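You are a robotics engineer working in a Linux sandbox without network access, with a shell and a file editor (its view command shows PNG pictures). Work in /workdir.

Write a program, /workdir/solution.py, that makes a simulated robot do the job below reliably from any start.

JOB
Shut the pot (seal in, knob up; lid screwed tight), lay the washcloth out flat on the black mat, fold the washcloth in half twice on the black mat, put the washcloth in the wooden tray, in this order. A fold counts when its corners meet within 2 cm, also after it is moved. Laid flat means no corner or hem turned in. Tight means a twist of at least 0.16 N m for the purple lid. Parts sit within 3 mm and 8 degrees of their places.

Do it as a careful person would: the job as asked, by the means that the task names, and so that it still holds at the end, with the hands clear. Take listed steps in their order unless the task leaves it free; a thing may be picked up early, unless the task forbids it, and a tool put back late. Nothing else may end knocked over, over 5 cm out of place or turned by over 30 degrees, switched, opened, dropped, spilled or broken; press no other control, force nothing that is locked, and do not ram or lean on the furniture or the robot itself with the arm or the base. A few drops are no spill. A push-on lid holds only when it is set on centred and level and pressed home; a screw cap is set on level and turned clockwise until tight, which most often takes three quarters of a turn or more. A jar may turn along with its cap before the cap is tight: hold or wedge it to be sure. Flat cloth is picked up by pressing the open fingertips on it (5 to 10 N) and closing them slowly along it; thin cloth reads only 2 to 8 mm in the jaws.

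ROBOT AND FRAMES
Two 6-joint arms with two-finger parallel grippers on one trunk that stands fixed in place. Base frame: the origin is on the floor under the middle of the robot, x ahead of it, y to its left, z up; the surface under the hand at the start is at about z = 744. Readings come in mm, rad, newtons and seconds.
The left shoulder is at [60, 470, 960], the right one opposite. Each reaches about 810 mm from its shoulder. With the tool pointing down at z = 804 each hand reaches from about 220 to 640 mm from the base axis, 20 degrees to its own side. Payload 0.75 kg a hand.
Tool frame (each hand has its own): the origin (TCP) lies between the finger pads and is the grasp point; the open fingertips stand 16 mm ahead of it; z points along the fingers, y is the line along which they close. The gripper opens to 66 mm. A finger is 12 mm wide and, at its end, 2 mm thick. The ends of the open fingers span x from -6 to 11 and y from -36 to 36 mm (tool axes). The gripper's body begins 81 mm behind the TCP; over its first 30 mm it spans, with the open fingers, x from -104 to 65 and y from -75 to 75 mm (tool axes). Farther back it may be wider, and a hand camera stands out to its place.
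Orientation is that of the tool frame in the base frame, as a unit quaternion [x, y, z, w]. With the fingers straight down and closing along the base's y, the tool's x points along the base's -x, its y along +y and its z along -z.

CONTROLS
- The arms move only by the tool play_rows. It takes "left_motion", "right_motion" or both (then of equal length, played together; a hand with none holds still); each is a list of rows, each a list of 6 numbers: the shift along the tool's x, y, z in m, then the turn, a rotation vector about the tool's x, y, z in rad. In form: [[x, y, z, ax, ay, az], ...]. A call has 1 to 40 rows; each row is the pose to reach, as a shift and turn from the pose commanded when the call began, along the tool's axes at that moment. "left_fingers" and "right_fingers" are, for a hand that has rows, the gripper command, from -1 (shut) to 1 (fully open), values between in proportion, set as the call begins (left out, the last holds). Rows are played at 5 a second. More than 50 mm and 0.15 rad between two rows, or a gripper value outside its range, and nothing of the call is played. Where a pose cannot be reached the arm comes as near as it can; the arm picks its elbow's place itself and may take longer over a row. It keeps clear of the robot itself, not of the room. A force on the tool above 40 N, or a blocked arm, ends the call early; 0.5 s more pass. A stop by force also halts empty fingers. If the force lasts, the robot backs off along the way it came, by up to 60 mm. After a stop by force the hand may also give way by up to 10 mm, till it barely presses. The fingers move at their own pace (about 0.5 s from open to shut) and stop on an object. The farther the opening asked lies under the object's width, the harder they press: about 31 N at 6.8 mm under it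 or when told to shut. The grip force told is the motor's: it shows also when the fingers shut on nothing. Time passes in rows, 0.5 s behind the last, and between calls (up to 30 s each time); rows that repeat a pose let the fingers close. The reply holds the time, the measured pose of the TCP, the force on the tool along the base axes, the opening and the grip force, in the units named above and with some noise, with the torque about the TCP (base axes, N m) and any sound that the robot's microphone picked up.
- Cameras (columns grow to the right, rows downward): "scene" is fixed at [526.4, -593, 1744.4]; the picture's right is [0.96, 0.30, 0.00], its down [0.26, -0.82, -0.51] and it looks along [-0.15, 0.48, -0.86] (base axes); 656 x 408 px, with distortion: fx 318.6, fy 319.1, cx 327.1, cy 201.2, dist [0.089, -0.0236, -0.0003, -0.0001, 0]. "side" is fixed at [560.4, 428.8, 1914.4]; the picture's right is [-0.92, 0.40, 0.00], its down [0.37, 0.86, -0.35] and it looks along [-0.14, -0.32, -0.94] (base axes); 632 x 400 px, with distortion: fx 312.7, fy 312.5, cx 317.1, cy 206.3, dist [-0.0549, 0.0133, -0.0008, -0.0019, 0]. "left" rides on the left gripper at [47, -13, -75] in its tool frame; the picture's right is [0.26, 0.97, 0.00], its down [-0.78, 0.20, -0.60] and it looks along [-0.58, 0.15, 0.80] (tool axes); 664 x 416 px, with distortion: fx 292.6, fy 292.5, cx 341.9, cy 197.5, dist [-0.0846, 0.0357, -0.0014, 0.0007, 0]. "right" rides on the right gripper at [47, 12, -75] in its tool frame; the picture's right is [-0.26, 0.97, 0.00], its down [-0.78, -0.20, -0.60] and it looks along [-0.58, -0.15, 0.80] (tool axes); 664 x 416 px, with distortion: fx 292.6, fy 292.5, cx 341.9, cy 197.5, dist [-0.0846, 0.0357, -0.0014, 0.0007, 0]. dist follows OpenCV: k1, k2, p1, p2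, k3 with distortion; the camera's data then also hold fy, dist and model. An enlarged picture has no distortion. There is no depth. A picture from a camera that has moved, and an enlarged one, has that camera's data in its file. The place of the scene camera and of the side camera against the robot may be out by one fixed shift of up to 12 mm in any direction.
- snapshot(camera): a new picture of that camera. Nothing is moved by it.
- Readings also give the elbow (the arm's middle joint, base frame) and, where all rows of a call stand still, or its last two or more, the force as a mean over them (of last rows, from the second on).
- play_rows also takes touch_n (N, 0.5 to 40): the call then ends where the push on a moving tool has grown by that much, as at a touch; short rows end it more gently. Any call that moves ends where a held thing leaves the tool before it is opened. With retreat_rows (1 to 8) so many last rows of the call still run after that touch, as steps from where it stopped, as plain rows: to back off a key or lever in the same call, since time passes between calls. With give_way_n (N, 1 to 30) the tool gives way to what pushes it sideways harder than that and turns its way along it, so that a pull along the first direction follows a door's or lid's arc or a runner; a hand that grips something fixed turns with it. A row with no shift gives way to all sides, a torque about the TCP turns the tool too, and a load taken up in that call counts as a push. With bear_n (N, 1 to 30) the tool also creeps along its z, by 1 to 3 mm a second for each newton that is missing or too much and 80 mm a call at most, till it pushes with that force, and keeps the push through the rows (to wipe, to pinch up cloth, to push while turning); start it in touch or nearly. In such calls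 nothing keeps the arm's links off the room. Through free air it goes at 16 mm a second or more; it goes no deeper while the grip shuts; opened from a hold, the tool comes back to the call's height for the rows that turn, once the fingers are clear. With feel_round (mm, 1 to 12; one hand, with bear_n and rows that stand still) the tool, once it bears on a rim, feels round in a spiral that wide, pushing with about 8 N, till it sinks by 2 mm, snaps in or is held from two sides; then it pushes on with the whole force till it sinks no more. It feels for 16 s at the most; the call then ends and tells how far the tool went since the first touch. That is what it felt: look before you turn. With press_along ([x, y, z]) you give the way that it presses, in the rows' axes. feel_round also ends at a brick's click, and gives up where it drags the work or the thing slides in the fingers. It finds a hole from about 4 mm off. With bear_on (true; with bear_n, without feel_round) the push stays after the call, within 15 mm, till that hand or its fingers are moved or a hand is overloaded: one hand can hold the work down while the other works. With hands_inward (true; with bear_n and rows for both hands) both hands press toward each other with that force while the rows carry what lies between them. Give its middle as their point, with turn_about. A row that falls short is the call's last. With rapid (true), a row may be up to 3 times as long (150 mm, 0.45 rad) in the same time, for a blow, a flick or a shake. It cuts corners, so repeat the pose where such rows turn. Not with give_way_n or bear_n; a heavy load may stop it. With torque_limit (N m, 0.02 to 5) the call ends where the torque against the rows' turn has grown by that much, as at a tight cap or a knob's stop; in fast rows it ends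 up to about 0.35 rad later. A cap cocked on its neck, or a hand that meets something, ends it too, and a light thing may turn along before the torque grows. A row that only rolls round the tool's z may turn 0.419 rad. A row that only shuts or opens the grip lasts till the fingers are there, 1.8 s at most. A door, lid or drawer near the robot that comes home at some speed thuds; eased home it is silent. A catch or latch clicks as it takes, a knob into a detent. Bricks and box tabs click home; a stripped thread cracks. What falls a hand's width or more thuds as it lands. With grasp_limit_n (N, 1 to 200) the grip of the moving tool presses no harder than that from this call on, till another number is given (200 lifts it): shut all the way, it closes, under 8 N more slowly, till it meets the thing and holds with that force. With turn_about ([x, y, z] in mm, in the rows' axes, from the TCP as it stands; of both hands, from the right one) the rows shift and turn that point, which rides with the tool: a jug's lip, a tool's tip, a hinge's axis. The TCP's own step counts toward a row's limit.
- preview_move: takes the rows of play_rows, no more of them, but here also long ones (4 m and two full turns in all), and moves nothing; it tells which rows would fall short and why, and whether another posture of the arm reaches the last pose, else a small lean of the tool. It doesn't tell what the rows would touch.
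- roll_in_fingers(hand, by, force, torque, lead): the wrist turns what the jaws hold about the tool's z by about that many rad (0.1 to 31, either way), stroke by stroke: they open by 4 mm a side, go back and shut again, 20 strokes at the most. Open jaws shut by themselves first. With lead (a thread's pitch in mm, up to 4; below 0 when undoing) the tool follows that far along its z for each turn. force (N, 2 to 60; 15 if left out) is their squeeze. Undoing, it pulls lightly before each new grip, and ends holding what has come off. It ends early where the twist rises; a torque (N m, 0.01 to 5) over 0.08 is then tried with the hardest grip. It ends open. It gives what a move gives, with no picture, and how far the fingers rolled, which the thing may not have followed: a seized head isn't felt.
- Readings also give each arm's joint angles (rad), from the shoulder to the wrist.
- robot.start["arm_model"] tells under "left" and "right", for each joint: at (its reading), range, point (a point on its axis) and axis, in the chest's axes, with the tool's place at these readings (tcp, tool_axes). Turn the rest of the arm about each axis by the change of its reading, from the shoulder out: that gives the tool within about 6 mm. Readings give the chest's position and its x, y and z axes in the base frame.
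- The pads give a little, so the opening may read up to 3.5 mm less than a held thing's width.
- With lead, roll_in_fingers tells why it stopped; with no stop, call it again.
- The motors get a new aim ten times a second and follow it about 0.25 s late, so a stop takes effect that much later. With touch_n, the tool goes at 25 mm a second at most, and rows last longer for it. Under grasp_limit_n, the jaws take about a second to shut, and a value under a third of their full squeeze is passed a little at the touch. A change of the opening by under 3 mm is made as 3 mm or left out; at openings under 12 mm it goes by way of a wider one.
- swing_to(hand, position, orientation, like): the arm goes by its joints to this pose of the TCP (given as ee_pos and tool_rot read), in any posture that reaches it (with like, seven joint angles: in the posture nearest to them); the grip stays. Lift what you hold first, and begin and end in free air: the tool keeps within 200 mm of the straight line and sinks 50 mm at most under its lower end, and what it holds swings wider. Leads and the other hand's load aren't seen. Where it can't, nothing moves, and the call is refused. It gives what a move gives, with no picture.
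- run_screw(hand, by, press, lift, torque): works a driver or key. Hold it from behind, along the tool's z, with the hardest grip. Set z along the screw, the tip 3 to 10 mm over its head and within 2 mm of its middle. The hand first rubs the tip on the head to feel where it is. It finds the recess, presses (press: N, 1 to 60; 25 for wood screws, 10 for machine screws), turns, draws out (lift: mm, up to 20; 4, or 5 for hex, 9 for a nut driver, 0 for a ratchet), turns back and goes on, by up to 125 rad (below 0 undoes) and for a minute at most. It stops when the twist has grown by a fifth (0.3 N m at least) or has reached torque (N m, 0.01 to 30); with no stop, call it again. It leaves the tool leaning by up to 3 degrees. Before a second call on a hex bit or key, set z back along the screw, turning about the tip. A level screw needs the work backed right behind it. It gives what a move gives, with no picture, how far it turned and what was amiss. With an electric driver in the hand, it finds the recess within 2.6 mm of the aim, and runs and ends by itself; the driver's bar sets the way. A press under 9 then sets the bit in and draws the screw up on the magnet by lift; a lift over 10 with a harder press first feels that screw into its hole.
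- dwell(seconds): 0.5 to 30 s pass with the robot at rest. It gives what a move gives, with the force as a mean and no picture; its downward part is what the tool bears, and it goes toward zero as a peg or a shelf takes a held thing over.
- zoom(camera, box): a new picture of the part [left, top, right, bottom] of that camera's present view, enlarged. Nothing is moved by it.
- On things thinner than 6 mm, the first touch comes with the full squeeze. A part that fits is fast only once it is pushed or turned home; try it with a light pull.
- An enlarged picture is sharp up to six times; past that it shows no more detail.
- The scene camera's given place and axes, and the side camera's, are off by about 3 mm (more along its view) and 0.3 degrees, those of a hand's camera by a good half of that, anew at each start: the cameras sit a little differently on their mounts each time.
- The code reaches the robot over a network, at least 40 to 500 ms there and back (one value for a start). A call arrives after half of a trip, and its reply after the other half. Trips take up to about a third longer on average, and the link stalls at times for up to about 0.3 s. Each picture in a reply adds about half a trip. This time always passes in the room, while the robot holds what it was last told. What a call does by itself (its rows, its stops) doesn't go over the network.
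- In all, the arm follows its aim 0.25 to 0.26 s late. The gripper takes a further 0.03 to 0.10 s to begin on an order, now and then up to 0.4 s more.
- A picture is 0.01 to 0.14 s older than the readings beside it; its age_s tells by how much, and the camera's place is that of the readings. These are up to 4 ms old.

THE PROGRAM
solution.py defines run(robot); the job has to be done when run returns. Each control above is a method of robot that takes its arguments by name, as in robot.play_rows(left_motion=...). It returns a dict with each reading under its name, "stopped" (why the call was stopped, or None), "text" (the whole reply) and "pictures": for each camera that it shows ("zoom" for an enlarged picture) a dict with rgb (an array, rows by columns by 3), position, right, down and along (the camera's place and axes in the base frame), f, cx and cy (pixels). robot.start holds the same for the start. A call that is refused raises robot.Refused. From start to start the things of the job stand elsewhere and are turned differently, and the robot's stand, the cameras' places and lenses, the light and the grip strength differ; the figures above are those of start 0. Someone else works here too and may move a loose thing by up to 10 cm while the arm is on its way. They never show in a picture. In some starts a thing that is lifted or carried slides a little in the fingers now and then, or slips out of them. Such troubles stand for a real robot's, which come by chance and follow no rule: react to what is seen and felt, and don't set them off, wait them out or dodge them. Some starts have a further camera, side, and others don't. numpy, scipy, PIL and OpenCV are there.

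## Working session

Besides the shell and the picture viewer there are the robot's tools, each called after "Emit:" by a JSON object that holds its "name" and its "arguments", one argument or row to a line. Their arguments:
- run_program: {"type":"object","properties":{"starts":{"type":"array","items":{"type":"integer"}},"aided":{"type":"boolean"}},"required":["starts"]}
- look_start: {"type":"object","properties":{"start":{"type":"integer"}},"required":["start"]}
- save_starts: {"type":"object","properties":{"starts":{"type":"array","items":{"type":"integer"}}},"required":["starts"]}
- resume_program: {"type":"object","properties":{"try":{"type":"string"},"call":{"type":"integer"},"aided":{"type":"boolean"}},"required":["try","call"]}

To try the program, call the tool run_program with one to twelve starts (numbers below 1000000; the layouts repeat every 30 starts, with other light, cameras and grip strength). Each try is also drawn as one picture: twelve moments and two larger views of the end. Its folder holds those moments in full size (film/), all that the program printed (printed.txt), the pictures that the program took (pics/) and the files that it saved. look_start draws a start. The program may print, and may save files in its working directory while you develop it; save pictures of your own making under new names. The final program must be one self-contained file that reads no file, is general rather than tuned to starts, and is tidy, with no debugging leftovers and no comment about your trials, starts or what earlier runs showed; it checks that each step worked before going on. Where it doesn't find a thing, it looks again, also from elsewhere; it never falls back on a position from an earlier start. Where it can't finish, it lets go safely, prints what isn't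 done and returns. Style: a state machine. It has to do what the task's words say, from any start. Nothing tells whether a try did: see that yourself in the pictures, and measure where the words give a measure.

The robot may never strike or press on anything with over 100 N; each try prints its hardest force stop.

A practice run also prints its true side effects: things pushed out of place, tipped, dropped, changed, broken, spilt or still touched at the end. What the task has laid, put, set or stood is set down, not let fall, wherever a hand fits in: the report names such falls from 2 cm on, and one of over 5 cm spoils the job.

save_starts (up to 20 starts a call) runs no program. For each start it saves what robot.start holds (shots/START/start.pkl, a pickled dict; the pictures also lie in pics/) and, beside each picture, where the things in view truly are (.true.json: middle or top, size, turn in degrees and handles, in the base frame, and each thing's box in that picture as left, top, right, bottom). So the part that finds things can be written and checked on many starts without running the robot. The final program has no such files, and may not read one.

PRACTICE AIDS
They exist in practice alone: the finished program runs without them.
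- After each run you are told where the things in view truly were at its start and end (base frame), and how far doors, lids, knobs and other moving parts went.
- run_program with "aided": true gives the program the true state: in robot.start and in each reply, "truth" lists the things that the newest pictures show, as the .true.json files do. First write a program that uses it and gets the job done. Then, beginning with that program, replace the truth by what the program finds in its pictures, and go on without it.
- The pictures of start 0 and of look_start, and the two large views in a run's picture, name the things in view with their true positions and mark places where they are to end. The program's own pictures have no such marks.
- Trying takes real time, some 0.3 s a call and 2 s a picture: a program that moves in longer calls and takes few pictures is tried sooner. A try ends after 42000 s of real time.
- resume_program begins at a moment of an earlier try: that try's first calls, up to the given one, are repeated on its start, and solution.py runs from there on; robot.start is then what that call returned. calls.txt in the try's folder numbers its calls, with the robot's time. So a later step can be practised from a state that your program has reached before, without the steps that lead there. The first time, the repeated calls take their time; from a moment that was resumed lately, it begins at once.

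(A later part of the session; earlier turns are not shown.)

```bash
cd /workdir; cat src/90_main.py; cat src/70_hand.py
```

```text
class Job:
    """The state machine. Each state does one step, checks it and returns the next state."""

    STEPS = ("shut the pot", "lay the washcloth flat", "fold the washcloth twice", "put the washcloth in the tray")
    # For each state: how often it may be entered, and the state to go on with after trouble in it.
    STATES = {
        "survey": (3, "survey"),
        "look_into_pot": (10, "look_into_pot"),
        "insert_seal": (5, "look_into_pot"),
        "press_seal": (7, "look_into_pot"),
        "centre_seal": (4, "look_into_pot"),
        "set_lid_on": (5, "set_lid_on"),
        "turn_lid": (10, "turn_lid"),
        "find_cloth": (20, "find_cloth"),
        "judge_cloth": (60, "find_cloth"),
        "groom": (20, "find_cloth"),
        "trail": (16, "find_cloth"),
        "stretch": (12, "find_cloth"),
        "lay": (12, "find_cloth"),
        "fold_once": (6, "find_cloth"),
        "fold_twice": (5, "find_cloth"),
        "stow": (4, "find_cloth"),
    }

    def __init__(self, robot):
        self.rig = Rig(robot)
        self.pot = self.cloth = None
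        self.entered = dict.fromkeys(self.STATES, 0)
        self.steps_done = 0
        self.seal_is_out = True
        self.lid_turned = 0.0
        self.mends = self.grooms = 0

    def run(self, state="survey"):
        while state is not None and self.entered[state] < self.STATES[state][0]:
            enter_state(self, state)  # DEV
            self.entered[state] += 1
            try:
                state = getattr(self, state)()
            except Trouble as trouble:
                print(f"{state}: {trouble}")
                note_trouble(self, state, trouble)  # DEV
                self.let_go()
                state = self.STATES[state][1]
        self.let_go()
        park(self.rig)
        left = self.STEPS[self.steps_done:]
        print("Not done: " + "; ".join(left) if left else "Done.")

    def let_go(self):
        """Sets down what the hands hold."""
        try:
            if self.cloth is not None:
                self.cloth.hands.set_down(self.cloth.mat)
            elif self.pot is not None:
                self.pot.put_back()
        except Trouble as trouble:
            print(f"letting go: {trouble}")

    def survey(self):
        rig = self.rig
        mat = find_mat(rig.first["scene"])
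        if mat is None:
            park(rig)
            mat = find_mat(rig.look("scene"))
        if mat is None:
            raise Trouble("the mat was not found")
        note_mat(rig, mat)  # DEV
        if not calibrate_arms(rig, mat):
            raise Trouble("the hands' cameras do not agree on the mat")
        park(rig)
        walls = table_ends([rig.first["scene"], rig.look("scene")], mat) + [5, 22]
        log("walls", walls - mat.centre)  # DEV
        for arm in rig.arms:
            arm.walls = walls
        self.pot = PotWork(rig, mat)
        if PARAMS.get("skip_pot"): return skip_pot(self)  # DEV
        return "look_into_pot"

    def look_into_pot(self):
        return "insert_seal" if self.pot.find_open_pot() or self.seal_is_out else "press_seal"

    def insert_seal(self):
        self.seal_is_out = False
        self.pot.insert_seal()
        return "look_into_pot"

    def press_seal(self):
        """A knob that feels only a little too high is pressed once more and then taken to be home."""
        rise = self.pot.press_seal()
        self.seal_is_out = rise < -4.0
        if rise > 4.6:
            return "centre_seal"
        if self.seal_is_out or rise > 3.2 and self.entered["press_seal"] == 1:
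            raise Trouble("the seal is not home")
        return "set_lid_on"

    def centre_seal(self):
        self.pot.find_open_pot()
        self.pot.centre_seal(self.entered["centre_seal"])
        return "look_into_pot"

    def set_lid_on(self):
        self.pot.find_pot(POT)
        self.pot.set_lid_on()
        return "turn_lid"

    def turn_lid(self):
        turned, resisted = self.pot.turn_lid()
        self.lid_turned += turned
        if not resisted or self.lid_turned < 1.5 * np.pi:
            return "turn_lid"
        self.steps_done = 1
        self.cloth = ClothWork(self.rig, self.pot.mat, self.pot.hover(CAPPED_POT, self.pot.pot))
        return "find_cloth"

    def find_cloth(self):
        self.steps_done = 1
        self.cloth.look()
        return "judge_cloth"

    def judge_cloth(self):
        """Picks the least that will get the cloth flat: stroking it, laying it again by a hem, or starting afresh."""
        cloth = self.cloth
        if cloth.lies_flat(groomed=self.grooms > 0):
            self.steps_done = 2
            return "fold_once"
        if cloth.lies_spread and self.grooms < 2:
            return "groom"
        self.mends += 1
        if self.mends <= 2 and cloth.sheet.share > 0.45 and cloth.take_hem(likeliest=self.mends == 1):
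            return "lay"
        return "trail"

    def groom(self):
        self.grooms += 1
        self.cloth.groom()
        return "judge_cloth"

    def trail(self):
        self.mends = 0
        self.cloth.pick_up()
        if self.cloth.trail():
            return "stretch"
        self.let_go()
        return "find_cloth"

    def stretch(self):
        self.cloth.stretch()
        self.cloth.take_neighbour()
        return "lay"

    def lay(self):
        self.grooms = 0
        self.cloth.lay()
        return "judge_cloth"

    def fold_once(self):
        self.mends = 0
        self.cloth.fold_once()
        return "fold_twice"

    def fold_twice(self):
        self.cloth.fold_twice()
        self.steps_done = 3
        return "stow"

    def stow(self):
        self.cloth.stow()
        self.cloth.check_stowed()
        self.steps_done = 4
        return None


def run(robot):
    return dev_run(robot)  # DEV
    Job(robot).run()
def stance(nip, z, yaw, lean=(0.0, 0.0)):
    """Where a hand's nip is, over the mat; which way its camera looks; which way, and how far, its fingers point out."""
    return np.r_[nip[:2], z, yaw, lean]


def stance_pose(at, nip):
    axes = tool_axes(at[3], length(at[4:]), bearing(at[4:]))
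    return Pose(at[:3] + MAT_Z * UP - axes @ nip, axes)


class Pinch:
    """A planned pinch. A scoop has one fingertip on the cloth and the other beside its edge, which it slips under."""

    def __init__(self, landing, opening, inward, draw=(0.0, 0.0), press=6.0):
        """The hand presses on its fingertips and draws them along before it shuts them."""
        self.stance, self.opening, self.inward, self.press = landing, opening, inward, press
        self.draw = at_height(draw, 0.0)
        self.nip = lowest_nip(landing[4:] @ heading(landing[3]))

    @property
    def pose(self):
        return stance_pose(self.stance, self.nip)


class Hand:
    """An arm that pinches and carries cloth, led by stances."""

    # The inner fingertip lands this far inside the hem: any deeper, and the hem is pinched double and stays creased.
    SCOOP_DEPTH, SCOOP_MARGIN, SCOOP_DRAW = 19.0, 6.5, 7.0
    TIP_DEPTH, FULL_DEPTH = 16.0, 24.5
    # Between fingertips any closer together, the cloth is too stiff to buckle.
    RIDGE_OPENING = 44.0

    def __init__(self, arm):
        self.arm = arm
        self.stance = None
        self.pinch = None
        self.nip = lowest_nip(0.0)

    @property
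    def place(self):
        pose = self.arm.pose
        return pose.p + pose.R @ self.nip

    @property
    def holds(self):
        return self.pinch is not None and self.arm.opening > 0.3

    def pose(self, at):
        """The stance's pose, turned back, leaning out or back and at last drawn in as reach demands."""
        azimuth = self.arm.azimuth(at)
        at, outward = np.r_[at[:3], np.clip(at[3], azimuth - 2.65, azimuth + 2.65), at[4:]], heading(azimuth)
        for drawn in np.arange(0, 200, 8):
            for lean in sorted(np.arange(-0.6, 1.55 - at[4:] @ outward, 0.03), key=abs):
                pose = stance_pose(at + np.r_[-drawn * outward, 0, 0, lean * outward], self.nip)
                if self.arm.reaches(pose, self.arm.STRETCH - 5):
                    return pose
        raise Trouble(f"the {self.arm.name} hand cannot carry the cloth there")

    def level_stance(self, place, z, yaws, freedom, pitch=0.0, roll=np.zeros(2)):
        """The stance with both fingertips level at place but for roll, near this pitch and one of these yaws.

        None if it is out of reach."""
        choices = []
        for yaw in yaws:
            yaw = self.arm.azimuth(place) + wrap(yaw - self.arm.azimuth(place))
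            for change in np.arange(-freedom, freedom + 0.01, 0.1):
                for tilt in sorted(np.arange(-0.6, 0.9, 0.05), key=lambda tilt: abs(tilt - pitch - 0.01)):
                    side = across(heading(yaw + change))
                    choice = stance(place, z, yaw + change, tilt * heading(yaw + change) + (roll @ side) * side)
                    if self.arm.reaches(stance_pose(choice, lowest_nip(tilt)), self.arm.STRETCH + 15):
                        cost = tilt ** 2 + 2 * change ** 2 + 0.02 * abs(yaw - self.arm.azimuth(place))
                        choices.append((cost, len(choices), choice))
                        break
        return min(choices)[2] if choices else None

    def plan_scoop(self, spot, floor, ways=(-1, 1), depth=SCOOP_DEPTH, layers=1, pitch=0.0, margin=SCOOP_MARGIN):
        """Shuts across this spot of the cloth's outline, with the outer fingertip rolled down to the floor.

        On a fold the inner fingertip is kept where it landed, or it would drag the top layer along."""
        opening, inward, thickness = depth + margin, spot.inward, layers * CLOTH_THICKNESS
        middle = spot.place + (depth - opening / 2) * inward
        yaws = [bearing(inward) + way * np.pi / 2 for way in ways]
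        landing = self.level_stance(middle, floor + 0.5 + thickness / 2, yaws, 0.4, pitch, thickness / opening * inward)
        if landing is None:
            return None
        inner = across(heading(landing[3]))
        inner *= np.sign(inner @ inward)
        return Pinch(landing, opening, inward, (self.SCOOP_DRAW if layers <= 1 else opening / 2) * inner)

    def plan_ridge(self, spot, depth, z, way, pitch=0.0):
        """Shuts along the rim, so that the cloth rises in a ridge. way is 1 with the camera looking inwards, else -1."""
        landing = self.level_stance(spot.place + depth * spot.inward, z, [bearing(way * spot.inward)], 0.1, pitch)
        return None if landing is None else Pinch(landing, self.RIDGE_OPENING, spot.inward)

    def plan_stroke(self, place, z, draw, press, freedom=0.4):
        """Presses the nearly shut fingertips on the cloth and draws them along, broadside on."""
        landing = self.level_stance(place, z, [bearing(draw) + way * np.pi / 2 for way in (-1, 1)], freedom)
        return None if landing is None else Pinch(landing, 0.0, -unit(draw), draw, press)


class Hem:
    """A hem that both hands hold by its scooped corners.

    Its axis is the bearing from the right hand to the left. A hand's flip tells how far the cloth has swung
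    over under it: SAME_FACE as it was scooped, HANGING, or TURNED_OVER."""

    SAME_FACE, HANGING, TURNED_OVER = -1.0, 0.0, 1.0

    def __init__(self, corners, ways):
        """ways: for each hand, which way this hem ran from its corner when that was scooped."""
        self.width = CLOTH_SIDE
        self.sides, self.yaws, self.twists = {}, {}, {}
        for hand, way in ways.items():
            corner, pinch = corners[hand], hand.pinch
            side = self.sides[hand] = np.sign(across(way) @ corner.inward)
            self.width -= max((pinch.stance[:2] - corner.place) @ way, 8.0)
            self.yaws[hand] = pinch.stance[3] - bearing(pinch.inward) + side * np.pi / 2
            self.twists[hand] = side * np.clip(np.arcsin(np.clip(way @ pinch.inward, -1, 1)), 0.0, 1.1)

    def stances(self, middle, z, axis, flips=HANGING):
        found = {}
        for hand, twist in self.twists.items():
            hanging = wrap(self.yaws[hand] + axis + (hand.arm.side + 1) * np.pi / 2)
            flip = flips[hand] if isinstance(flips, dict) else flips
            found[hand] = stance(middle + hand.arm.side * self.width / 2 * heading(axis), z, hanging + flip * twist)
        return found

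    def trailing(self):
        """The flips with which the cloth lies to the right of the axis."""
        return {hand: self.SAME_FACE if side == hand.arm.side else self.TURNED_OVER
                for hand, side in self.sides.items()}


class Hands:
    """What both hands do with cloth."""

    GRIP, LOOSE = 30.0, 26.0

    def __init__(self, rig):
        self.rig = rig
        self.left, self.right = self.both = Hand(rig.left), Hand(rig.right)

    def hover(self, pinches):
        """Brings each open hand over the place of its pinch, a little back so that its camera sees that."""
        if None in pinches.values():
            raise Trouble("the cloth is out of reach")
        paths = {}
        for hand, pinch in pinches.items():
            goal = pinch.pose
            above = within_reach(hand.arm, goal.shifted(at_height(-20 * heading(pinch.stance[3]), 10.0) - 62 * goal.R[:, 2]))
            paths[hand.arm] = [halfway(hand.arm, hand.arm.pose, above), above]
        if self.rig.move(paths, openings={arm: FULL_OPENING for arm in paths}, rest=2):
            raise Trouble("the hand did not get to the cloth")

    def land(self, pinches):
        """Presses the open fingertips down for each hand's pinch, all at once."""
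        if None in pinches.values():
            raise Trouble("the cloth is out of reach")
        approach, landing = {}, {}
        for hand, pinch in pinches.items():
            arm, goal = hand.arm, pinch.pose
            pressed = arm.pushing(goal, -pinch.press * UP)
            above = goal.shifted(10 * UP - 22 * goal.R[:, 2])
            approach[arm] = [halfway(arm, arm.pose, above), above, arm.pushing(goal, 12 * UP), arm.pushing(goal, 5 * UP)]
            landing[arm] = [arm.pushing(goal, 2 * UP), goal, pressed, pressed.shifted(pinch.draw)]
        if (self.rig.move(approach, openings={hand.arm: pinch.opening for hand, pinch in pinches.items()}, rest=1)
                or self.rig.move(landing, speed=30, rest=1, touching=True)):
            raise Trouble("the hand did not get to the cloth")

    def stroke(self, strokes):
        """Lands the fingertips, draws them along and lifts them."""
        self.hover(strokes)
        self.land(strokes)
        for hand, s in strokes.items(): log("  stroked", hand.arm.name, s.stance[:3], "by", hand.place - MAT_Z * UP - s.stance[:3], hand.arm.force)  # DEV
        self.rig.move({hand.arm: within_reach(hand.arm, hand.arm.pose.shifted(40 * UP)) for hand in strokes}, speed=80)

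    def pinch(self, pinches):
        """Lands the fingertips and shuts them."""
        self.land(pinches)
        for hand, pinch in pinches.items():
            hand.pinch, hand.nip = pinch, pinch.nip
            log("  landed", hand.arm.name, pinch.stance[:3], "off", hand.place - pinch.stance[:3] - MAT_Z * UP, "yaw", np.degrees(pinch.stance[3]), "lean", np.degrees(pinch.stance[4:]), "roll", np.degrees(hand.arm.pose.R[:2, 2] @ pinch.inward), hand.arm.force)  # DEV
        self.rig.shut([hand.arm for hand in pinches], self.GRIP)
        for hand, pinch in pinches.items():
            hand.stance = np.r_[hand.place - MAT_Z * UP, pinch.stance[3:]]
            log("  shut", hand.arm.name, hand.arm.opening, "moved", hand.stance[:3] - pinch.stance[:3], "roll", np.degrees(hand.arm.pose.R[:2, 2] @ pinch.inward), hand.arm.force)  # DEV
        peek(self.rig, [hand.arm for hand in pinches])  # DEV

    def carry(self, stops, speed=150.0, rest=1):
        """Leads the hands, in step, through the stops; each stop gives their stances."""
        hands = list(stops[0])
        goals = {hand.arm: [] for hand in hands}
        for stop in stops:
            changes = np.array([stop[hand] - hand.stance for hand in hands])
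            steps = int(max(np.abs(changes[:, :3]).max() / 60, np.abs(changes[:, 3:]).max() / 0.4)) + 1
            for hand in hands:
                goals[hand.arm] += [hand.pose(s) for s in np.linspace(hand.stance, stop[hand], steps + 1)[1:]]
                hand.stance = stop[hand]
        stopped = self.rig.move(goals, speed=speed, rest=rest, openings=dict.fromkeys(goals, 0), grasp_limit_n=200)
        for hand in hands: log("  carried", hand.arm.name, hand.arm.opening, hand.place - MAT_Z * UP, "off", hand.place - hand.stance[:3] - MAT_Z * UP, "yaw", np.degrees(hand.stance[3]), "tilt", np.degrees(tilt_of(hand.arm.pose.R)))  # DEV
        if stopped or not all(hand.holds for hand in hands):
            raise Trouble("the cloth slipped or the hand was stopped")

    def raised(self, hands, z):
        return {hand: np.r_[hand.stance[:2], z, hand.stance[3:]] for hand in hands}

    def release(self, hands, opening=32.0):
        """Opens the fingers and lifts them off the cloth; then opens them wide, so that no fold stays wedged in them."""
        arms = [hand.arm for hand in hands]
        self.rig.still(arms, 2, {arm: opening for arm in arms})
        for hand in hands:
            hand.pinch = None
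        for rise, width in ((16, opening), (45, FULL_OPENING)):
            self.rig.move({arm: within_reach(arm, arm.pose.shifted(rise * UP)) for arm in arms},
                          speed=80, openings=dict.fromkeys(arms, width))

    def lay_corners(self, hands, outward, z):
        """Lets the scooped corners go and brushes each over at this height, across the fingers and outwards."""
        self.rig.still([hand.arm for hand in hands], 2, {hand.arm: self.LOOSE for hand in hands})
        paths = {}
        for hand in hands:
            hand.pinch = None
            way = across(heading(hand.stance[3]))
            way *= np.sign(way @ outward)
            low = z + abs(hand.arm.pose.R[2, 1]) * self.LOOSE / 2
            paths[hand.arm] = [hand.pose(np.r_[hand.stance[:2] + distance * way, height, hand.stance[3:]])
                               for distance, height in ((4, low), (20, low), (24, low + 60))]
        self.rig.move(paths, speed=70)

    def slip_under(self, hand, holder, end, width):
        """Takes both layers at the open corner of a folded end, whose other corner the holder has scooped.

        A fingertip only rides over a lower layer that lies flat. So the holder raises the hem, and the leaning hand
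        puts one finger under it and follows it to the corner. end has its origin at the holder's corner."""
        arm, roll, wide, entry, last = hand.arm, 0.55, 52.0, 55.0, width - 25

        def under(along, depth=12.0, z=2.0, opening=wide):
            """The lower fingertip is this deep under the hem."""
            return stance(end.place([along, -depth - opening / 2 * np.cos(roll)]),
                          z + (opening / 2 + 2) * np.sin(roll), end.yaw, -roll * end.axes[1])

        hand.nip = lowest_nip(0.0)
        self.carry([{holder: stance(holder.stance, 62, holder.stance[3], [0.3, 0.75] @ end.axes)}], 80)
        holder.stance = self.raised([holder], 20)[holder]
        way_in = [hand.pose(at) for at in (under(last, -60, 55), under(entry + 10, -35, 12), under(entry, -8))]
        if (self.rig.move({arm: way_in}, speed=120, rest=1, openings={arm: wide})
                or self.rig.move({arm: hand.pose(under(entry))}, speed=40, rest=1)
                or self.rig.move({arm: hand.pose(under(last)), holder.arm: holder.pose(holder.stance)}, speed=50, rest=1)):
            raise Trouble("the finger did not get under the cloth")
        for opening in (wide * 2 / 3, wide / 3):
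            hand.stance = under(last, opening=opening)
            self.rig.move({arm: hand.pose(hand.stance)}, openings={arm: opening}, rest=1)
        self.rig.shut([arm], self.GRIP)
        hand.pinch = Pinch(hand.stance, wide, -end.axes[1])
        log("  shut", arm.name, arm.opening, "off", hand.place - MAT_Z * UP - hand.stance[:3])  # DEV
        peek(self.rig, [arm])  # DEV

    def slip_out(self, hand, outward):
        """Opens the leaning hand a little and draws its lower finger out from under the hem."""
        self.rig.still([hand.arm], 2, {hand.arm: 14})
        hand.pinch = None
        self.rig.move({hand.arm: [hand.pose(hand.stance + np.r_[distance * outward, rise, 0, 0, 0])
                                  for distance, rise in ((25, 4), (35, 60))]}, speed=70)

    def set_down(self, mat):
        """Brings whatever is still held over the mat, lowers it there and lets go."""
        empty = [hand for hand in self.both if hand.pinch is not None and not hand.holds]
        if empty:
            self.release(empty)
            park(self.rig, [hand.arm for hand in empty])
        hands = [hand for hand in self.both if hand.holds]
        if any(hand.place[2] > MAT_Z + 45 for hand in hands):
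            middle = np.mean([hand.place[:2] for hand in hands], axis=0)
            shift = mat.place(np.clip(mat.local(middle), [-90, -110], [0, 110])) - middle
            paths = {}
            for hand in hands:
                arm, place = hand.arm, hand.place - MAT_Z * UP
                yaw = arm.azimuth(place) + arm.roll(arm.pose)
                paths[arm] = [hand.pose(stance(place[:2] + shift, z, yaw)) for z in (max(place[2], 45), 25)]
            self.rig.move(paths, speed=120)
        if hands:
            self.release(hands)
```

```bash
cd /workdir; cat src/30_arm.py; cat src/60_clothview.py
```

```text
class Arm:
    """One arm: its geometry, its calibration and the play that friction gives its joints."""

    PLAY = np.array([1.2, 10.5, 6.5, 0.8, 3.2, 2.4]) / 1000
    STIFFNESS = np.array([72, 265, 227, 47, 78, 12]) * 1000.0
    # Joint offsets, sag, shoulder shift, link lengths, and the camera mount's turn and shift.
    SPREAD = np.r_[0.02, 0.015, 0.015, 0.06, 0.06, 0.08, [0.008] * 3, 10, 10, 5, 2.5, 2.5, [0.005] * 3, [1.5] * 3]
    # How far the wrist may be from the shoulder, and the elbow behind it.
    STRETCH, ELBOW_ROOM = 575.0, 100.0
    BODY = np.array([[x, y, z] for x, y in ((-104, -35), (-104, 35), (65, -40), (65, 40), (0, -75), (0, 75))
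                     for z in (-81, -140)], float)

    def __init__(self, name, start):
        model = start["arm_model"][name]
        points = np.array(model["point"], float)
        self.name = name
        self.side = 1.0 if name == LEFT else -1.0
        self.shoulder = np.array(start["chest position"]) + points[1]
        self.upper, self.fore = length(points[3] - points[1]), length(points[5] - points[3])
        self.hand = length(model["tcp"] - points[5])
        self.calibration = np.zeros(len(self.SPREAD))
        self.lag = np.zeros(6)
        self.strain = np.zeros(6)
        self.fingers = None
        self.walls = np.full(2, np.inf)
        self.read(start)
        self.mount = self.reading.inverse() @ Picture(start["pictures"][name]).pose

    def read(self, reply):
        rotation = Rotation.from_quat(reply[self.name + "_tool_rot"]).as_matrix()
        self.reading = Pose(reply[self.name + "_ee_pos"], rotation)
        self.opening = reply[self.name + "_opening"]
        self.force = np.array(reply.get(self.name + "_mean force", reply[self.name + "_force"]))
        self.moment = np.array(reply[self.name + "_moment"])

    @property
    def pose(self):
        return self.true_pose(self.reading)

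    def wrist(self, pose):
        return pose.p - self.hand * pose.R[:, 2]

    def joints(self, pose):
        """The six joint axes, and a point on each, with the tool at this pose."""
        wrist = self.wrist(pose)
        span = wrist - self.shoulder
        pitch = unit([-span[1], span[0], 0.0])
        distance = min(length(span), self.upper + self.fore - 1)
        bend = np.arccos((self.upper ** 2 + distance ** 2 - self.fore ** 2) / (2 * self.upper * distance))
        elbow = self.shoulder + self.upper * turn(-bend * pitch) @ unit(span)
        forearm = unit(wrist - elbow)
        axes = np.array([UP, pitch, pitch, forearm, unit(np.cross(forearm, pose.R[:, 2])), pose.R[:, 2]])
        return axes, np.array([self.shoulder, self.shoulder, elbow, wrist, wrist, wrist])

    def jacobian(self, pose):
        axes, points = self.joints(pose)
        return np.hstack([axes, np.cross(axes, pose.p - points)]).T

    def true_pose(self, reading, calibration=None, joints=None):
        x = self.calibration if calibration is None else calibration
        axes, points = joints or self.joints(reading)
        load = (points[3] + reading.p) / 2
        levers = (np.cross(load - points, -UP) * axes).sum(axis=1) / 400
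        angles = x[:6] + np.array([0, x[6], x[7], x[8], x[8], 0]) * levers
        p, R = reading.p, reading.R
        for axis, point, angle in zip(axes[::-1], points[::-1], angles[::-1]):
            joint = turn(axis * angle)
            p, R = point + joint @ (p - point), joint @ R
        return Pose(p + x[9:12] + x[12] * unit(points[2] - points[1]) + x[13] * axes[3], R)

    def reading_for(self, pose, rounds=3):
        reading = pose
        for _ in range(rounds):
            reading = reading @ self.true_pose(reading).inverse() @ pose
        return reading

    def true_mount(self, calibration=None):
        x = self.calibration if calibration is None else calibration
        return self.mount.twisted(x[14:20])

    def place_picture(self, picture):
        """Gives a picture from this hand its calibrated pose."""
        if not hasattr(picture, "reading"):
            picture.reading = picture.pose @ self.mount.inverse()
        picture.tool = self.true_pose(picture.reading)
        picture.pose = picture.tool @ self.true_mount()

    def calibrate(self, pictures, mat, reaches):
        """Fits the calibration to the mat's edges; returns how many edge points agree."""
        joints = [self.joints(picture.reading) for picture in pictures]
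        for reach in reaches:
            matches = [mat.match_edge(picture, reach) for picture in pictures]

            def misses(x):
                mount = self.true_mount(x)
                return np.concatenate([match.misses(self.true_pose(match.picture.reading, x, j) @ mount)
                                       for match, j in zip(matches, joints)])

            self.calibration = robust_fit(misses, self.SPREAD, self.calibration, max(1.5, reach / 8), rounds=3)
            for picture in pictures:
                self.place_picture(picture)
        errors = np.abs(misses(self.calibration))
        log("calibrate", self.name, len(errors), (errors < 1.5).sum(), np.median(errors).round(2), np.degrees(self.calibration[:9]), self.calibration[9:14], np.degrees(self.calibration[14:17]), self.calibration[17:])  # DEV
        return int((errors < 1.5).sum())

    def reaches(self, pose, stretch=STRETCH):
        body = pose.p + self.BODY @ pose.R.T
        if (length(self.wrist(pose) - self.shoulder) > stretch + 40
                or (body[:, :2] > self.walls - 8).any() or body[:, 2].min() < MAT_Z + 15):
            return False
        reading = self.reading_for(pose, 1)
        axes, points = self.joints(reading)
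        elbow, span = points[2:4] - self.shoulder
        roll = np.arccos(np.clip(axes[4] @ reading.R[:, 1], -1, 1))
        bend = np.arccos(axes[3] @ axes[5])
        return (length(span) < stretch and length(span[:2]) > 120
                and elbow[2] > 0.185 * self.upper and elbow[:2] @ unit(span[:2]) > -self.ELBOW_ROOM
                and 0.3 < bend < 2.05 and roll < 2.8 and axes[4] @ axes[1] > 0.3)

    def balls(self):
        """Centres and radii of balls that fill the arm as it stands."""
        pose = self.pose
        points = self.joints(pose)[1]
        chain = [(points[1], 70), (points[2], 65), (points[3], 60), (pose.p - 120 * pose.R[:, 2], 105),
                 (pose.p - 45 * pose.R[:, 2], 55), (pose.tip, 8 + self.opening / 2)]
        return [(a + (b - a) * t, r + (s - r) * t)
                for (a, r), (b, s) in zip(chain, chain[1:]) for t in np.linspace(0, 1, 8)]

    def azimuth(self, point):
        return bearing(np.asarray(point)[:2] - self.shoulder[:2])

    def roll(self, pose):
        """The hand's yaw, were it not leaning, from the arm's own heading."""
        upright = turn(tilt_of(pose.R) * unit(np.cross(pose.R[:, 2], -UP))) @ pose.R
        return wrap(bearing(-upright[:, 0]) - self.azimuth(pose.p))

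    def pushing(self, pose, force):
        """The pose to aim at for the soft joints to push with this force at the fingertips of pose."""
        jacobian = self.jacobian(pose)
        torques = jacobian.T @ np.r_[np.cross(pose.tip - pose.p, force), force]
        return pose.twisted(jacobian @ (torques / self.STIFFNESS))

    @property
    def aim(self):
        """Where the hand would be if it touched nothing."""
        return self.true_pose(self.reading.twisted(self.strain))

    @property
    def command(self):
        """What the motors were last told, as a reading."""
        free = self.reading.twisted(self.strain)
        return free.twisted(self.jacobian(free) @ self.lag)

    def rows(self, poses):
        """Rows that lead through these poses, with each joint's play taken up, and the play that is left."""
        previous, command = self.reading.twisted(self.strain), self.command
        lag, rows = self.lag, [np.zeros(6)]
        for pose in poses:
            reading = self.reading_for(pose)
            jacobian = self.jacobian(reading)
            change = np.linalg.lstsq(jacobian, previous.twist_to(reading), rcond=None)[0]
            lag = np.clip(lag + change * self.PLAY / 0.0006, -self.PLAY, self.PLAY)
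            row = command.inverse() @ reading.twisted(jacobian @ lag)
            spin = rotation_vector(row.R)
            spin += 2 * np.pi * unit(spin) * np.round((rows[-1][3:] - spin) @ unit(spin) / (2 * np.pi))
            step = np.r_[row.p / 1000, spin] - rows[-1]
            rows.append(rows[-1] + step / max(1, length(step[:3]) / 0.049, length(step[3:]) / 0.147))
            previous = reading
        return np.round(rows[1:], 5).tolist(), lag


class Rig:
    """The robot: calibrated moves and pictures."""

    def __init__(self, robot):
        self.robot = robot
        self.left, self.right = Arm(LEFT, robot.start), Arm(RIGHT, robot.start)
        self.arms = (self.left, self.right)
        self.first = {name: Picture(data) for name, data in robot.start["pictures"].items()}
        self.fixed = {name: picture.pose for name, picture in self.first.items() if name not in (LEFT, RIGHT)}
        self.reply = robot.start

    def other(self, arm):
        return self.right if arm is self.left else self.left

    def call(self, control, **arguments):
        try:
            self.reply = getattr(self.robot, control)(**arguments)
        except self.robot.Refused as refusal:
            raise Trouble(f"{control} was refused: {refusal}") from refusal
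        note_reply(control, arguments, self.reply)  # DEV
        if LEFT + "_ee_pos" in self.reply:
            for arm in self.arms:
                arm.read(self.reply)
        return self.reply

    def play(self, paths, openings=None, touching=False, **options):
        """Plays a pose a row for each arm in paths; returns why it stopped early, if it did."""
        count = max(len(path) for path in paths.values())
        for first in range(0, count, 40):
            arguments, lags, ends = dict(options), {}, {}
            for arm, path in paths.items():
                poses = (path + path[-1:] * (count - len(path)))[first:first + 40]
                arguments[arm.name + "_motion"], lags[arm] = arm.rows(poses)
                ends[arm] = arm.reading_for(poses[-1])
                if openings and arm in openings:
                    arguments[arm.name + "_fingers"] = float(np.clip(2 * openings[arm] / FULL_OPENING - 1, -1, 1))
            reply = self.call("play_rows", **arguments)
            stopped = reply["stopped"] or next((key for key in reply if "out of reach" in key), None)
            for arm in paths:
                note_lag(arm, lags[arm], ends[arm], paths[arm], touching or stopped)  # DEV
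                if not stopped:
                    arm.lag, arm.strain = lags[arm], touching * arm.reading.twist_to(ends[arm])
                elif "row's line" in stopped:
                    arm.lag = lags[arm]
                else:
                    arm.lag, arm.strain = np.zeros(6), np.zeros(6)
            if stopped:
                return stopped
        return None

    def move(self, goals, speed=170.0, rest=0, **options):
        """Leads each arm in straight legs through its goal or list of goals, all in step."""
        legs = {arm: [arm.aim] + (goal if isinstance(goal, list) else [goal]) for arm, goal in goals.items()}
        count = max(len(stops) for stops in legs.values())
        paths = {arm: [] for arm in goals}
        for k in range(1, count):
            starts = {arm: stops[min(k - 1, len(stops) - 1)] for arm, stops in legs.items()}
            twists = {arm: starts[arm].twist_to(stops[min(k, len(stops) - 1)]) for arm, stops in legs.items()}
            rows = max(max(length(t[3:]) / (speed / 5), length(t[:3]) / 0.12) for t in twists.values())
            rows = max(1, int(np.ceil(rows)))
            for arm in goals:
                paths[arm] += [starts[arm].twisted(twists[arm] * i / rows) for i in range(1, rows + 1)]
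        return self.play({arm: path + path[-1:] * rest for arm, path in paths.items()}, **options)

    def settle(self, arm, pose, tolerance=1.2, **options):
        """Moves the hand to pose and corrects what it falls short by."""
        for _ in range(3):
            stopped = self.move({arm: pose}, rest=2, **options)
            log("   settle", arm.pose.twist_to(pose)[3:], np.degrees(arm.pose.twist_to(pose)[:3]))  # DEV
            if stopped or length(arm.pose.p - pose.p) < tolerance:
                break
        return stopped

    def press(self, arm, pose, force):
        """Touches what the hand meets at about pose and presses straight down on it, till about that force is read."""
        stopped = self.move({arm: arm.pushing(pose, -2 * UP)}, speed=25, rest=2, touching=True)
        log("   press touch", arm.force, pose.twist_to(arm.pose)[3:])  # DEV
        pose, asked = pose.shifted((arm.pose.p[2] - pose.p[2]) * UP), 0.4 * force
        for _ in range(6):
            if stopped or force - arm.force[2] < 2.0:
                break
            stopped = self.move({arm: arm.pushing(pose, -asked * UP)}, speed=40, rest=2, touching=True)
            log("   press", asked, arm.force, pose.twist_to(arm.pose)[3:])  # DEV
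            asked += 0.55 * (force - arm.force[2])
        return stopped

    def ease(self, arms):
        """Takes the push off without moving the hands."""
        motions = {}
        for arm in arms:
            row = arm.command.inverse() @ arm.reading
            whole = np.r_[row.p / 1000, rotation_vector(row.R)]
            motions[arm.name + "_motion"] = [(whole * share).tolist() for share in (0.25, 0.5, 0.75, 1.0)]
            arm.lag, arm.strain = np.zeros(6), np.zeros(6)
        self.call("play_rows", **motions)

    def shut(self, arms, force=200, rows=3):
        """Shuts the fingers where they stand."""
        aims = {arm: arm.reading.twisted(arm.strain) for arm in arms}
        self.still(arms, rows, {arm: 0 for arm in arms}, grasp_limit_n=force)
        for arm in arms:
            arm.strain = arm.reading.twist_to(aims[arm])

    def still(self, arms, rows=1, openings=None, **options):
        """Rows that stand still, to work the fingers or to bear on something."""
        for arm in arms:
            options[arm.name + "_motion"] = [[0.0] * 6] * rows
            if openings and arm in openings:
                options[arm.name + "_fingers"] = float(np.clip(2 * openings[arm] / FULL_OPENING - 1, -1, 1))
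        return self.call("play_rows", **options)["stopped"]

    def look(self, camera, box=None):
        """A picture, enlarged if a box is given, with its calibrated pose."""
        if box is None:
            data = self.call("snapshot", camera=camera)["pictures"][camera]
        else:
            data = self.call("zoom", camera=camera, box=[int(round(v)) for v in box])["pictures"]["zoom"]
        picture = Picture(data, self.first[camera].table_colour)
        if camera in self.fixed:
            picture.pose = self.fixed[camera]
        else:
            getattr(self, camera).place_picture(picture)
< truncated lines 294-305 >
...               if depth > radius:
                        pixel = picture.project(centre).astype(int).tolist()
                        cv2.circle(picture.hidden, pixel, int(picture.focal[0] * radius / depth), 1.0, -1)
            elif arm.fingers is not None and arm.opening > FULL_OPENING / 2:
                pixels = np.indices(picture.size).T
                whole = self.first[camera].project(picture.pose.p + picture.rays(pixels), picture.pose)
                picture.hidden = np.fmax(picture.hidden, picture.sample(whole, arm.fingers))

    def look_at(self, camera, points):
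        """The part of a camera's view that holds these points, enlarged."""
        first = self.first[camera]
        if camera in self.fixed:
            pose = self.fixed[camera]
        else:
            pose = getattr(self, camera).pose @ getattr(self, camera).true_mount()
        pixels = np.clip(first.project(points, pose), 0, first.size)
        low, high = pixels.min(axis=0), pixels.max(axis=0)
        if (high - low).min() < 12:
            return self.look(camera)
        return self.look(camera, np.r_[low, high])


CLOTH_SIDE = 296.0
CLOTH_THICKNESS = 1.5
CLOTH_Z = MAT_Z + CLOTH_THICKNESS
FIRST_STRIPE = 30.0
# The bluntness from which on a corner's tip stands up, and from which on it is turned in.
RAISED_TIP, TURNED_TIP = 20.0, 25.0


def yellowness(colour):
    return -0.5 * colour[..., 0] + 2 * colour[..., 1]


def cloth_masks(colour, step):
    """Where a plan shows cloth, and where it shows the cloth's white stripes."""
    blue, green, light = np.nan_to_num(colour).transpose(2, 0, 1)
    yellow = cv2.morphologyEx(np.uint8((yellowness(colour) > 0.62) & (green > 0.11) & (light > -1.25)), cv2.MORPH_OPEN, disc(2 / step))
    total, weight = (cv2.GaussianBlur(np.float32(image), (0, 0), 6 / step) for image in (light * yellow, yellow))
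    shaded = (np.abs(blue + 0.53) < 0.1) & (green > -0.02) & (light > total / (weight + 1e-6) - 0.3)
    white = ((light > -0.05) & (blue < -0.2) & ~is_wood(colour)) | shaded
    white &= cv2.dilate(yellow, disc(12 / step)) > 0
    cloth = cv2.morphologyEx(yellow | white, cv2.MORPH_CLOSE, disc(7 / step))
    return cv2.morphologyEx(cloth, cv2.MORPH_OPEN, disc(2 / step)) > 0, (cloth > 0) & (yellow == 0)


def fit_line(points):
    """A point on the line, its direction from the first point to the last, and the largest miss."""
    middle = points.mean(axis=0)
    direction = np.linalg.svd(points - middle)[2][0]
    direction = direction * np.sign(direction @ (points[-1] - points[0]) + 1e-9)
    return middle, direction, np.abs((points - middle) @ across(direction)).max()


def crossing(a, along_a, b, along_b):
    return a + along_a * ((b - a) @ across(along_b)) / (along_a @ across(along_b) + 1e-9)


class Spot:
    """A place on a straight stretch of the cloth's rim, and the way into the cloth from there."""

    def __init__(self, place, inward):
        self.place, self.inward = place, inward

    @staticmethod
    def between(first, second):
        """The middle of the side that runs anticlockwise from one corner to the other."""
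        return Spot((first.place + second.place) / 2, across(unit(second.place - first.place)))

    def seen_in(self, view):
        """This spot, shifted in or out to where the rim lies in another view; None if that is not there."""
        offsets = view.outline[view.clear] - self.place
        depths = (offsets @ self.inward)[np.abs(offsets @ across(self.inward)) < 45]
        depths = depths[np.abs(depths) < 22]
        return Spot(self.place + np.median(depths) * self.inward, self.inward) if len(depths) > 8 else None


class Edge(Spot):
    """A place on the cloth's outline."""

    def __init__(self, view, index):
        super().__init__(view.along(index, 0), across(unit(view.along(index, 16) - view.along(index, -16))))

    def seen_in(self, view):
        """The same edge in another view; None if it is not there."""
        distances = np.linalg.norm(view.outline - self.place, axis=1)
        edges = (Edge(view, index) for index in np.argsort(distances) if view.clear[index] and distances[index] < 22)
        return next((edge for edge in edges if edge.inward @ self.inward > 0.7), None)


class Corner:
    """A sharp bend of the cloth's outline.

    Its score tells how much it is like a flat corner of the hem, striped which leg the stripes run along,
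    and gap how much of its tip is missing."""

    def __init__(self, view, index, span=np.arange(6, 35, 2)):
        lines = [fit_line(view.along(index, way * span)) for way in (1, -1)]
        self.view, self.index = view, index
        self.legs = np.array([line[1] for line in lines])
        self.angle = np.arccos(np.clip(self.legs[0] @ self.legs[1], -1, 1))
        self.inward = unit(self.legs.sum(axis=0))
        self.place = crossing(*lines[0][:2], *lines[1][:2])
        self.gap = float(np.linalg.norm(view.outline - self.place, axis=1).min())
        if self.gap > 25:
            self.place, self.gap = view.outline[index], 25.0
        self.hems = [view.straight_run(index, way) for way in (1, -1)]
        square = abs(self.angle - np.pi / 2) < 0.35 and max(line[2] for line in lines) < 4
        patterns = [self.pattern(view, *legs) for legs in (self.legs, self.legs[::-1])]
        self.score = max(patterns) if square else 0.0
        self.striped = int(np.argmax(patterns))

    def seen_in(self, view):
        """The nearest corner like this one in another view, a true one if there is any; None if the cloth is gone."""
        for corners in (view.true_corners, view.corners):
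            near = [c for c in corners if length(c.place - self.place) < 32 and c.inward @ self.inward > 0.6]
            if near:
                return min(near, key=lambda corner: length(corner.place - self.place))
        return self if np.linalg.norm(view.outline - self.place, axis=1).min() < 12 else None

    @property
    def tip(self):
        """The spot to scoop it by, across its very end."""
        return Spot(self.place + (self.gap - 6) * (6 < self.gap < 25) * self.inward, self.inward)

    def leg_along(self, way):
        return int(np.argmax(self.legs @ way))

    def beside(self, leg, distance=22.0):
        """The spot on one of its hems, this far from the tip."""
        normal = across(self.legs[leg])
        return Spot(self.place + distance * self.legs[leg], normal * np.sign(normal @ self.inward))

    def pattern(self, view, along, other):
        """The share of a stripe along one hem that is white, less the share of white beside it."""
        def white(offsets):
            places = self.place + np.arange(6, 43, 4)[:, None, None] * along + np.array(offsets)[:, None] * other
            return view.at(view.stripes, places).mean()

        return max(white(stripe + np.array([-2, 0, 2])) - 2 * white(stripe + np.array([-21, -17, -13, 13, 17]))
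                   for stripe in FIRST_STRIPE + np.array([-3, 0, 3]))


class SheetCorner(Corner):
    """The corner that lies farthest in a direction, from the hems' course beside it."""

    def __init__(self, view, direction):
        super().__init__(view, int(np.argmax(view.outline @ direction)), np.arange(16, 71, 2))

    def seen_in(self, view):
        """This corner, shifted to where its hems lie in another view; None if the cloth is gone."""
        offsets, normals, misses = view.outline[view.clear] - self.place, across(self.legs), []
        for leg, normal in zip(self.legs, normals):
            beside = (offsets @ normal)[(np.abs(offsets @ leg - 32) < 16) & (np.abs(offsets @ normal) < 14)]
            if len(beside) < 5:
                return self if np.linalg.norm(view.outline - self.place, axis=1).min() < 15 else None
            misses.append(np.median(beside))
        shifted = copy(self)
        shifted.place = self.place + np.linalg.lstsq(normals, misses, rcond=0.3)[0]
        return shifted


class ClothView:
    """The cloth as pictures show it from above: what all of them have as cloth at height z."""

    def __init__(self, plan, pictures, z=CLOTH_Z):
        self.plan = plan
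        quiet, _DEV['nodump'] = _DEV.get('nodump'), True  # DEV
        self.parts = [ClothView(plan, [picture], z) for picture in pictures] if len(pictures) > 1 else []
        _DEV['nodump'] = quiet  # DEV
        seen = np.array([plan.draw(picture, z, picture.hidden) < 0.5 for picture in pictures])
        masks, stripes = np.swapaxes([cloth_masks(plan.draw(picture, z), plan.step) for picture in pictures], 0, 1)
        self.stripes = ((stripes & seen).sum(axis=0) / np.maximum(seen.sum(axis=0), 1)).astype(np.float32)
        self.unseen = cv2.dilate((~seen.any(axis=0)).astype(np.float32), disc(4 / plan.step))
        mask = (masks & seen).any(axis=0) & (masks | ~seen).all(axis=0)
        contours = cv2.findContours(mask.astype(np.uint8), cv2.RETR_EXTERNAL, cv2.CHAIN_APPROX_NONE)[0]
        contour = max(contours, key=cv2.contourArea, default=None)
        self.area = 0.0 if contour is None else cv2.contourArea(contour) * plan.step ** 2
        self.found = self.area > 1200
        self.corners = []
        if self.found:
            self.mask = cv2.drawContours(np.zeros(plan.shape, np.uint8), [contour], -1, 1, -1) > 0
            self.middle = plan.xy[self.mask].mean(axis=0)
            self.trace(plan.place(contour[:, 0]))
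            self.corners = [Corner(self, index) for index in self.bends()]
        if not quiet: dump_view(self, pictures, seen, z)  # DEV

    def trace(self, points):
        """The outline, a point every 2 mm, anticlockwise."""
        if (across(points - self.middle) * (np.roll(points, -1, axis=0) - points)).sum() < 0:
            points = points[::-1]
        points = np.mean([np.roll(points, k, axis=0) for k in range(-1, 2)], axis=0)
        run = np.r_[0, np.cumsum(np.linalg.norm(np.diff(points, axis=0, append=points[:1]), axis=1))]
        marks = np.arange(0, run[-1], 2.0)
        self.outline = np.column_stack([np.interp(marks, run[:-1], c, period=run[-1]) for c in points.T])
        self.clear = self.at(self.unseen, self.outline[None])[0] < 0.5

    def at(self, image, places):
        cells = self.plan.cell(places).astype(np.float32)
        return cv2.remap(image, cells[..., 0], cells[..., 1], cv2.INTER_LINEAR, borderMode=cv2.BORDER_REPLICATE)

    def along(self, index, distance):
        return self.outline[(index + np.round(np.asarray(distance) / 2).astype(int)) % len(self.outline)]

    def bends(self):
        """Where the outline is in clear view and turns outwards most sharply."""
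        ahead = unit(np.roll(self.outline, -10, axis=0) - self.outline)
        behind = unit(self.outline - np.roll(self.outline, 10, axis=0))
        bend = np.arctan2((across(behind) * ahead).sum(axis=1), (behind * ahead).sum(axis=1))
        near = range(-10, 11)
        sharpest = bend >= np.max([np.roll(bend, k) for k in near], axis=0)
        return np.flatnonzero(sharpest & (bend > 0.8) & np.all([np.roll(self.clear, k) for k in near], axis=0))

    def straight_run(self, index, way):
        """How far the outline runs on from a corner without a kink."""
        for distance in range(24, int(CLOTH_SIDE), 6):
            first, last = (self.along(index, way * np.array([start, start + 16])) for start in (8, distance))
            if (unit(first[1] - first[0]) @ unit(last[1] - last[0]) < 0.9
                    or not self.clear[(index + way * (distance + 16) // 2) % len(self.clear)]):
                break
        return distance + 6

    def bluntness(self, place, inward):
        """How broad the corner at place is 5 mm behind its very end, in the picture that shows it sharpest."""
        widths = []
        for part in (part for part in self.parts if part.found):
            distances = np.linalg.norm(part.outline - place, axis=1)
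            if distances.min() < 20 and part.clear[distances < 20].all():
                near = part.outline[distances < 40]
                widths.append(np.ptp((near @ across(inward))[near @ inward < (near @ inward).min() + 5]))
        return min(widths, default=0.0)

    @property
    def true_corners(self):
        """The corners of the hem that show in this view or in one of its pictures, the clearest first."""
        found = []
        for corner in sorted(chain(self.corners, *(part.corners for part in self.parts)), key=lambda c: -c.score):
            if corner.score > 0.45 and all(length(corner.place - other.place) > 20 for other in found):
                found.append(corner)
        return found


class Sheet:
    """The outline taken as a four-sided sheet: its corners anticlockwise from the far left, its sides and its fill."""

    def __init__(self, view):
        angle = wrap(np.radians(cv2.minAreaRect(view.outline.astype(np.float32))[2]), np.pi / 2)
        self.corners = [SheetCorner(view, heading(angle + (2 * k + 1) * np.pi / 4)) for k in range(4)]
        self.far_left, self.near_left, self.near_right, self.far_right = self.corners
        self.places = np.array([corner.place for corner in self.corners])
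        self.middle, self.turn = self.places.mean(axis=0), angle
        self.sides = np.linalg.norm(self.places - np.roll(self.places, -1, axis=0), axis=1)
        self.fill = view.area / max(cv2.contourArea(self.places.astype(np.float32)), 1.0)
        self.gaps = np.array([corner.gap for corner in self.corners])
        self.shown, self.share = view.clear.mean(), view.area / CLOTH_SIDE ** 2
        self.bluntness = {corner: view.bluntness(corner.place, unit(self.middle - corner.place)) for corner in self.corners}
        log("sheet", self.middle, "sides", self.sides, "fill %.3f" % self.fill, "gaps", self.gaps, "share %.3f" % self.share, "blunt", np.array(list(self.bluntness.values())).round(), "turn", np.degrees(angle))  # DEV

    def measures(self, depth, width, under, over, gap):
        """Whether it is a full rectangle of this depth and width, give or take."""
        misses = self.sides - [depth, width, depth, width]
        return bool(misses.min() > -under and misses.max() < over and abs(self.fill - 1) < 0.05
                    and self.gaps.max() < gap and self.shown > 0.85)


def hanging_length(picture, tip):
    """How far the cloth hangs down from tip; 0 if it does not."""
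    step = 2.0
    sideways = at_height(across(unit((tip - picture.pose.p)[:2])), 0.0)
    drops, offsets = np.arange(0, tip[2] - MAT_Z, step), np.arange(-200, 201, step)
    pixels = picture.project(tip - drops[:, None, None] * UP + offsets[:, None] * sideways)
    cloth = cloth_masks(picture.sample(pixels), step)[0]
    labels = cv2.connectedComponents(cloth.astype(np.uint8))[1]
    below = labels[(drops > 20) & (drops < 120)][:, np.abs(offsets) < 50]
    dump('hang', picture.sample(pixels, picture.rgb.astype(np.float32)) * (0.6 + 0.4 * cloth[..., None]))  # DEV
    if (below > 0).mean() < 0.15:
        return 0.0
    return float(drops[(labels == np.bincount(below[below > 0]).argmax()).any(axis=1)].max())
```

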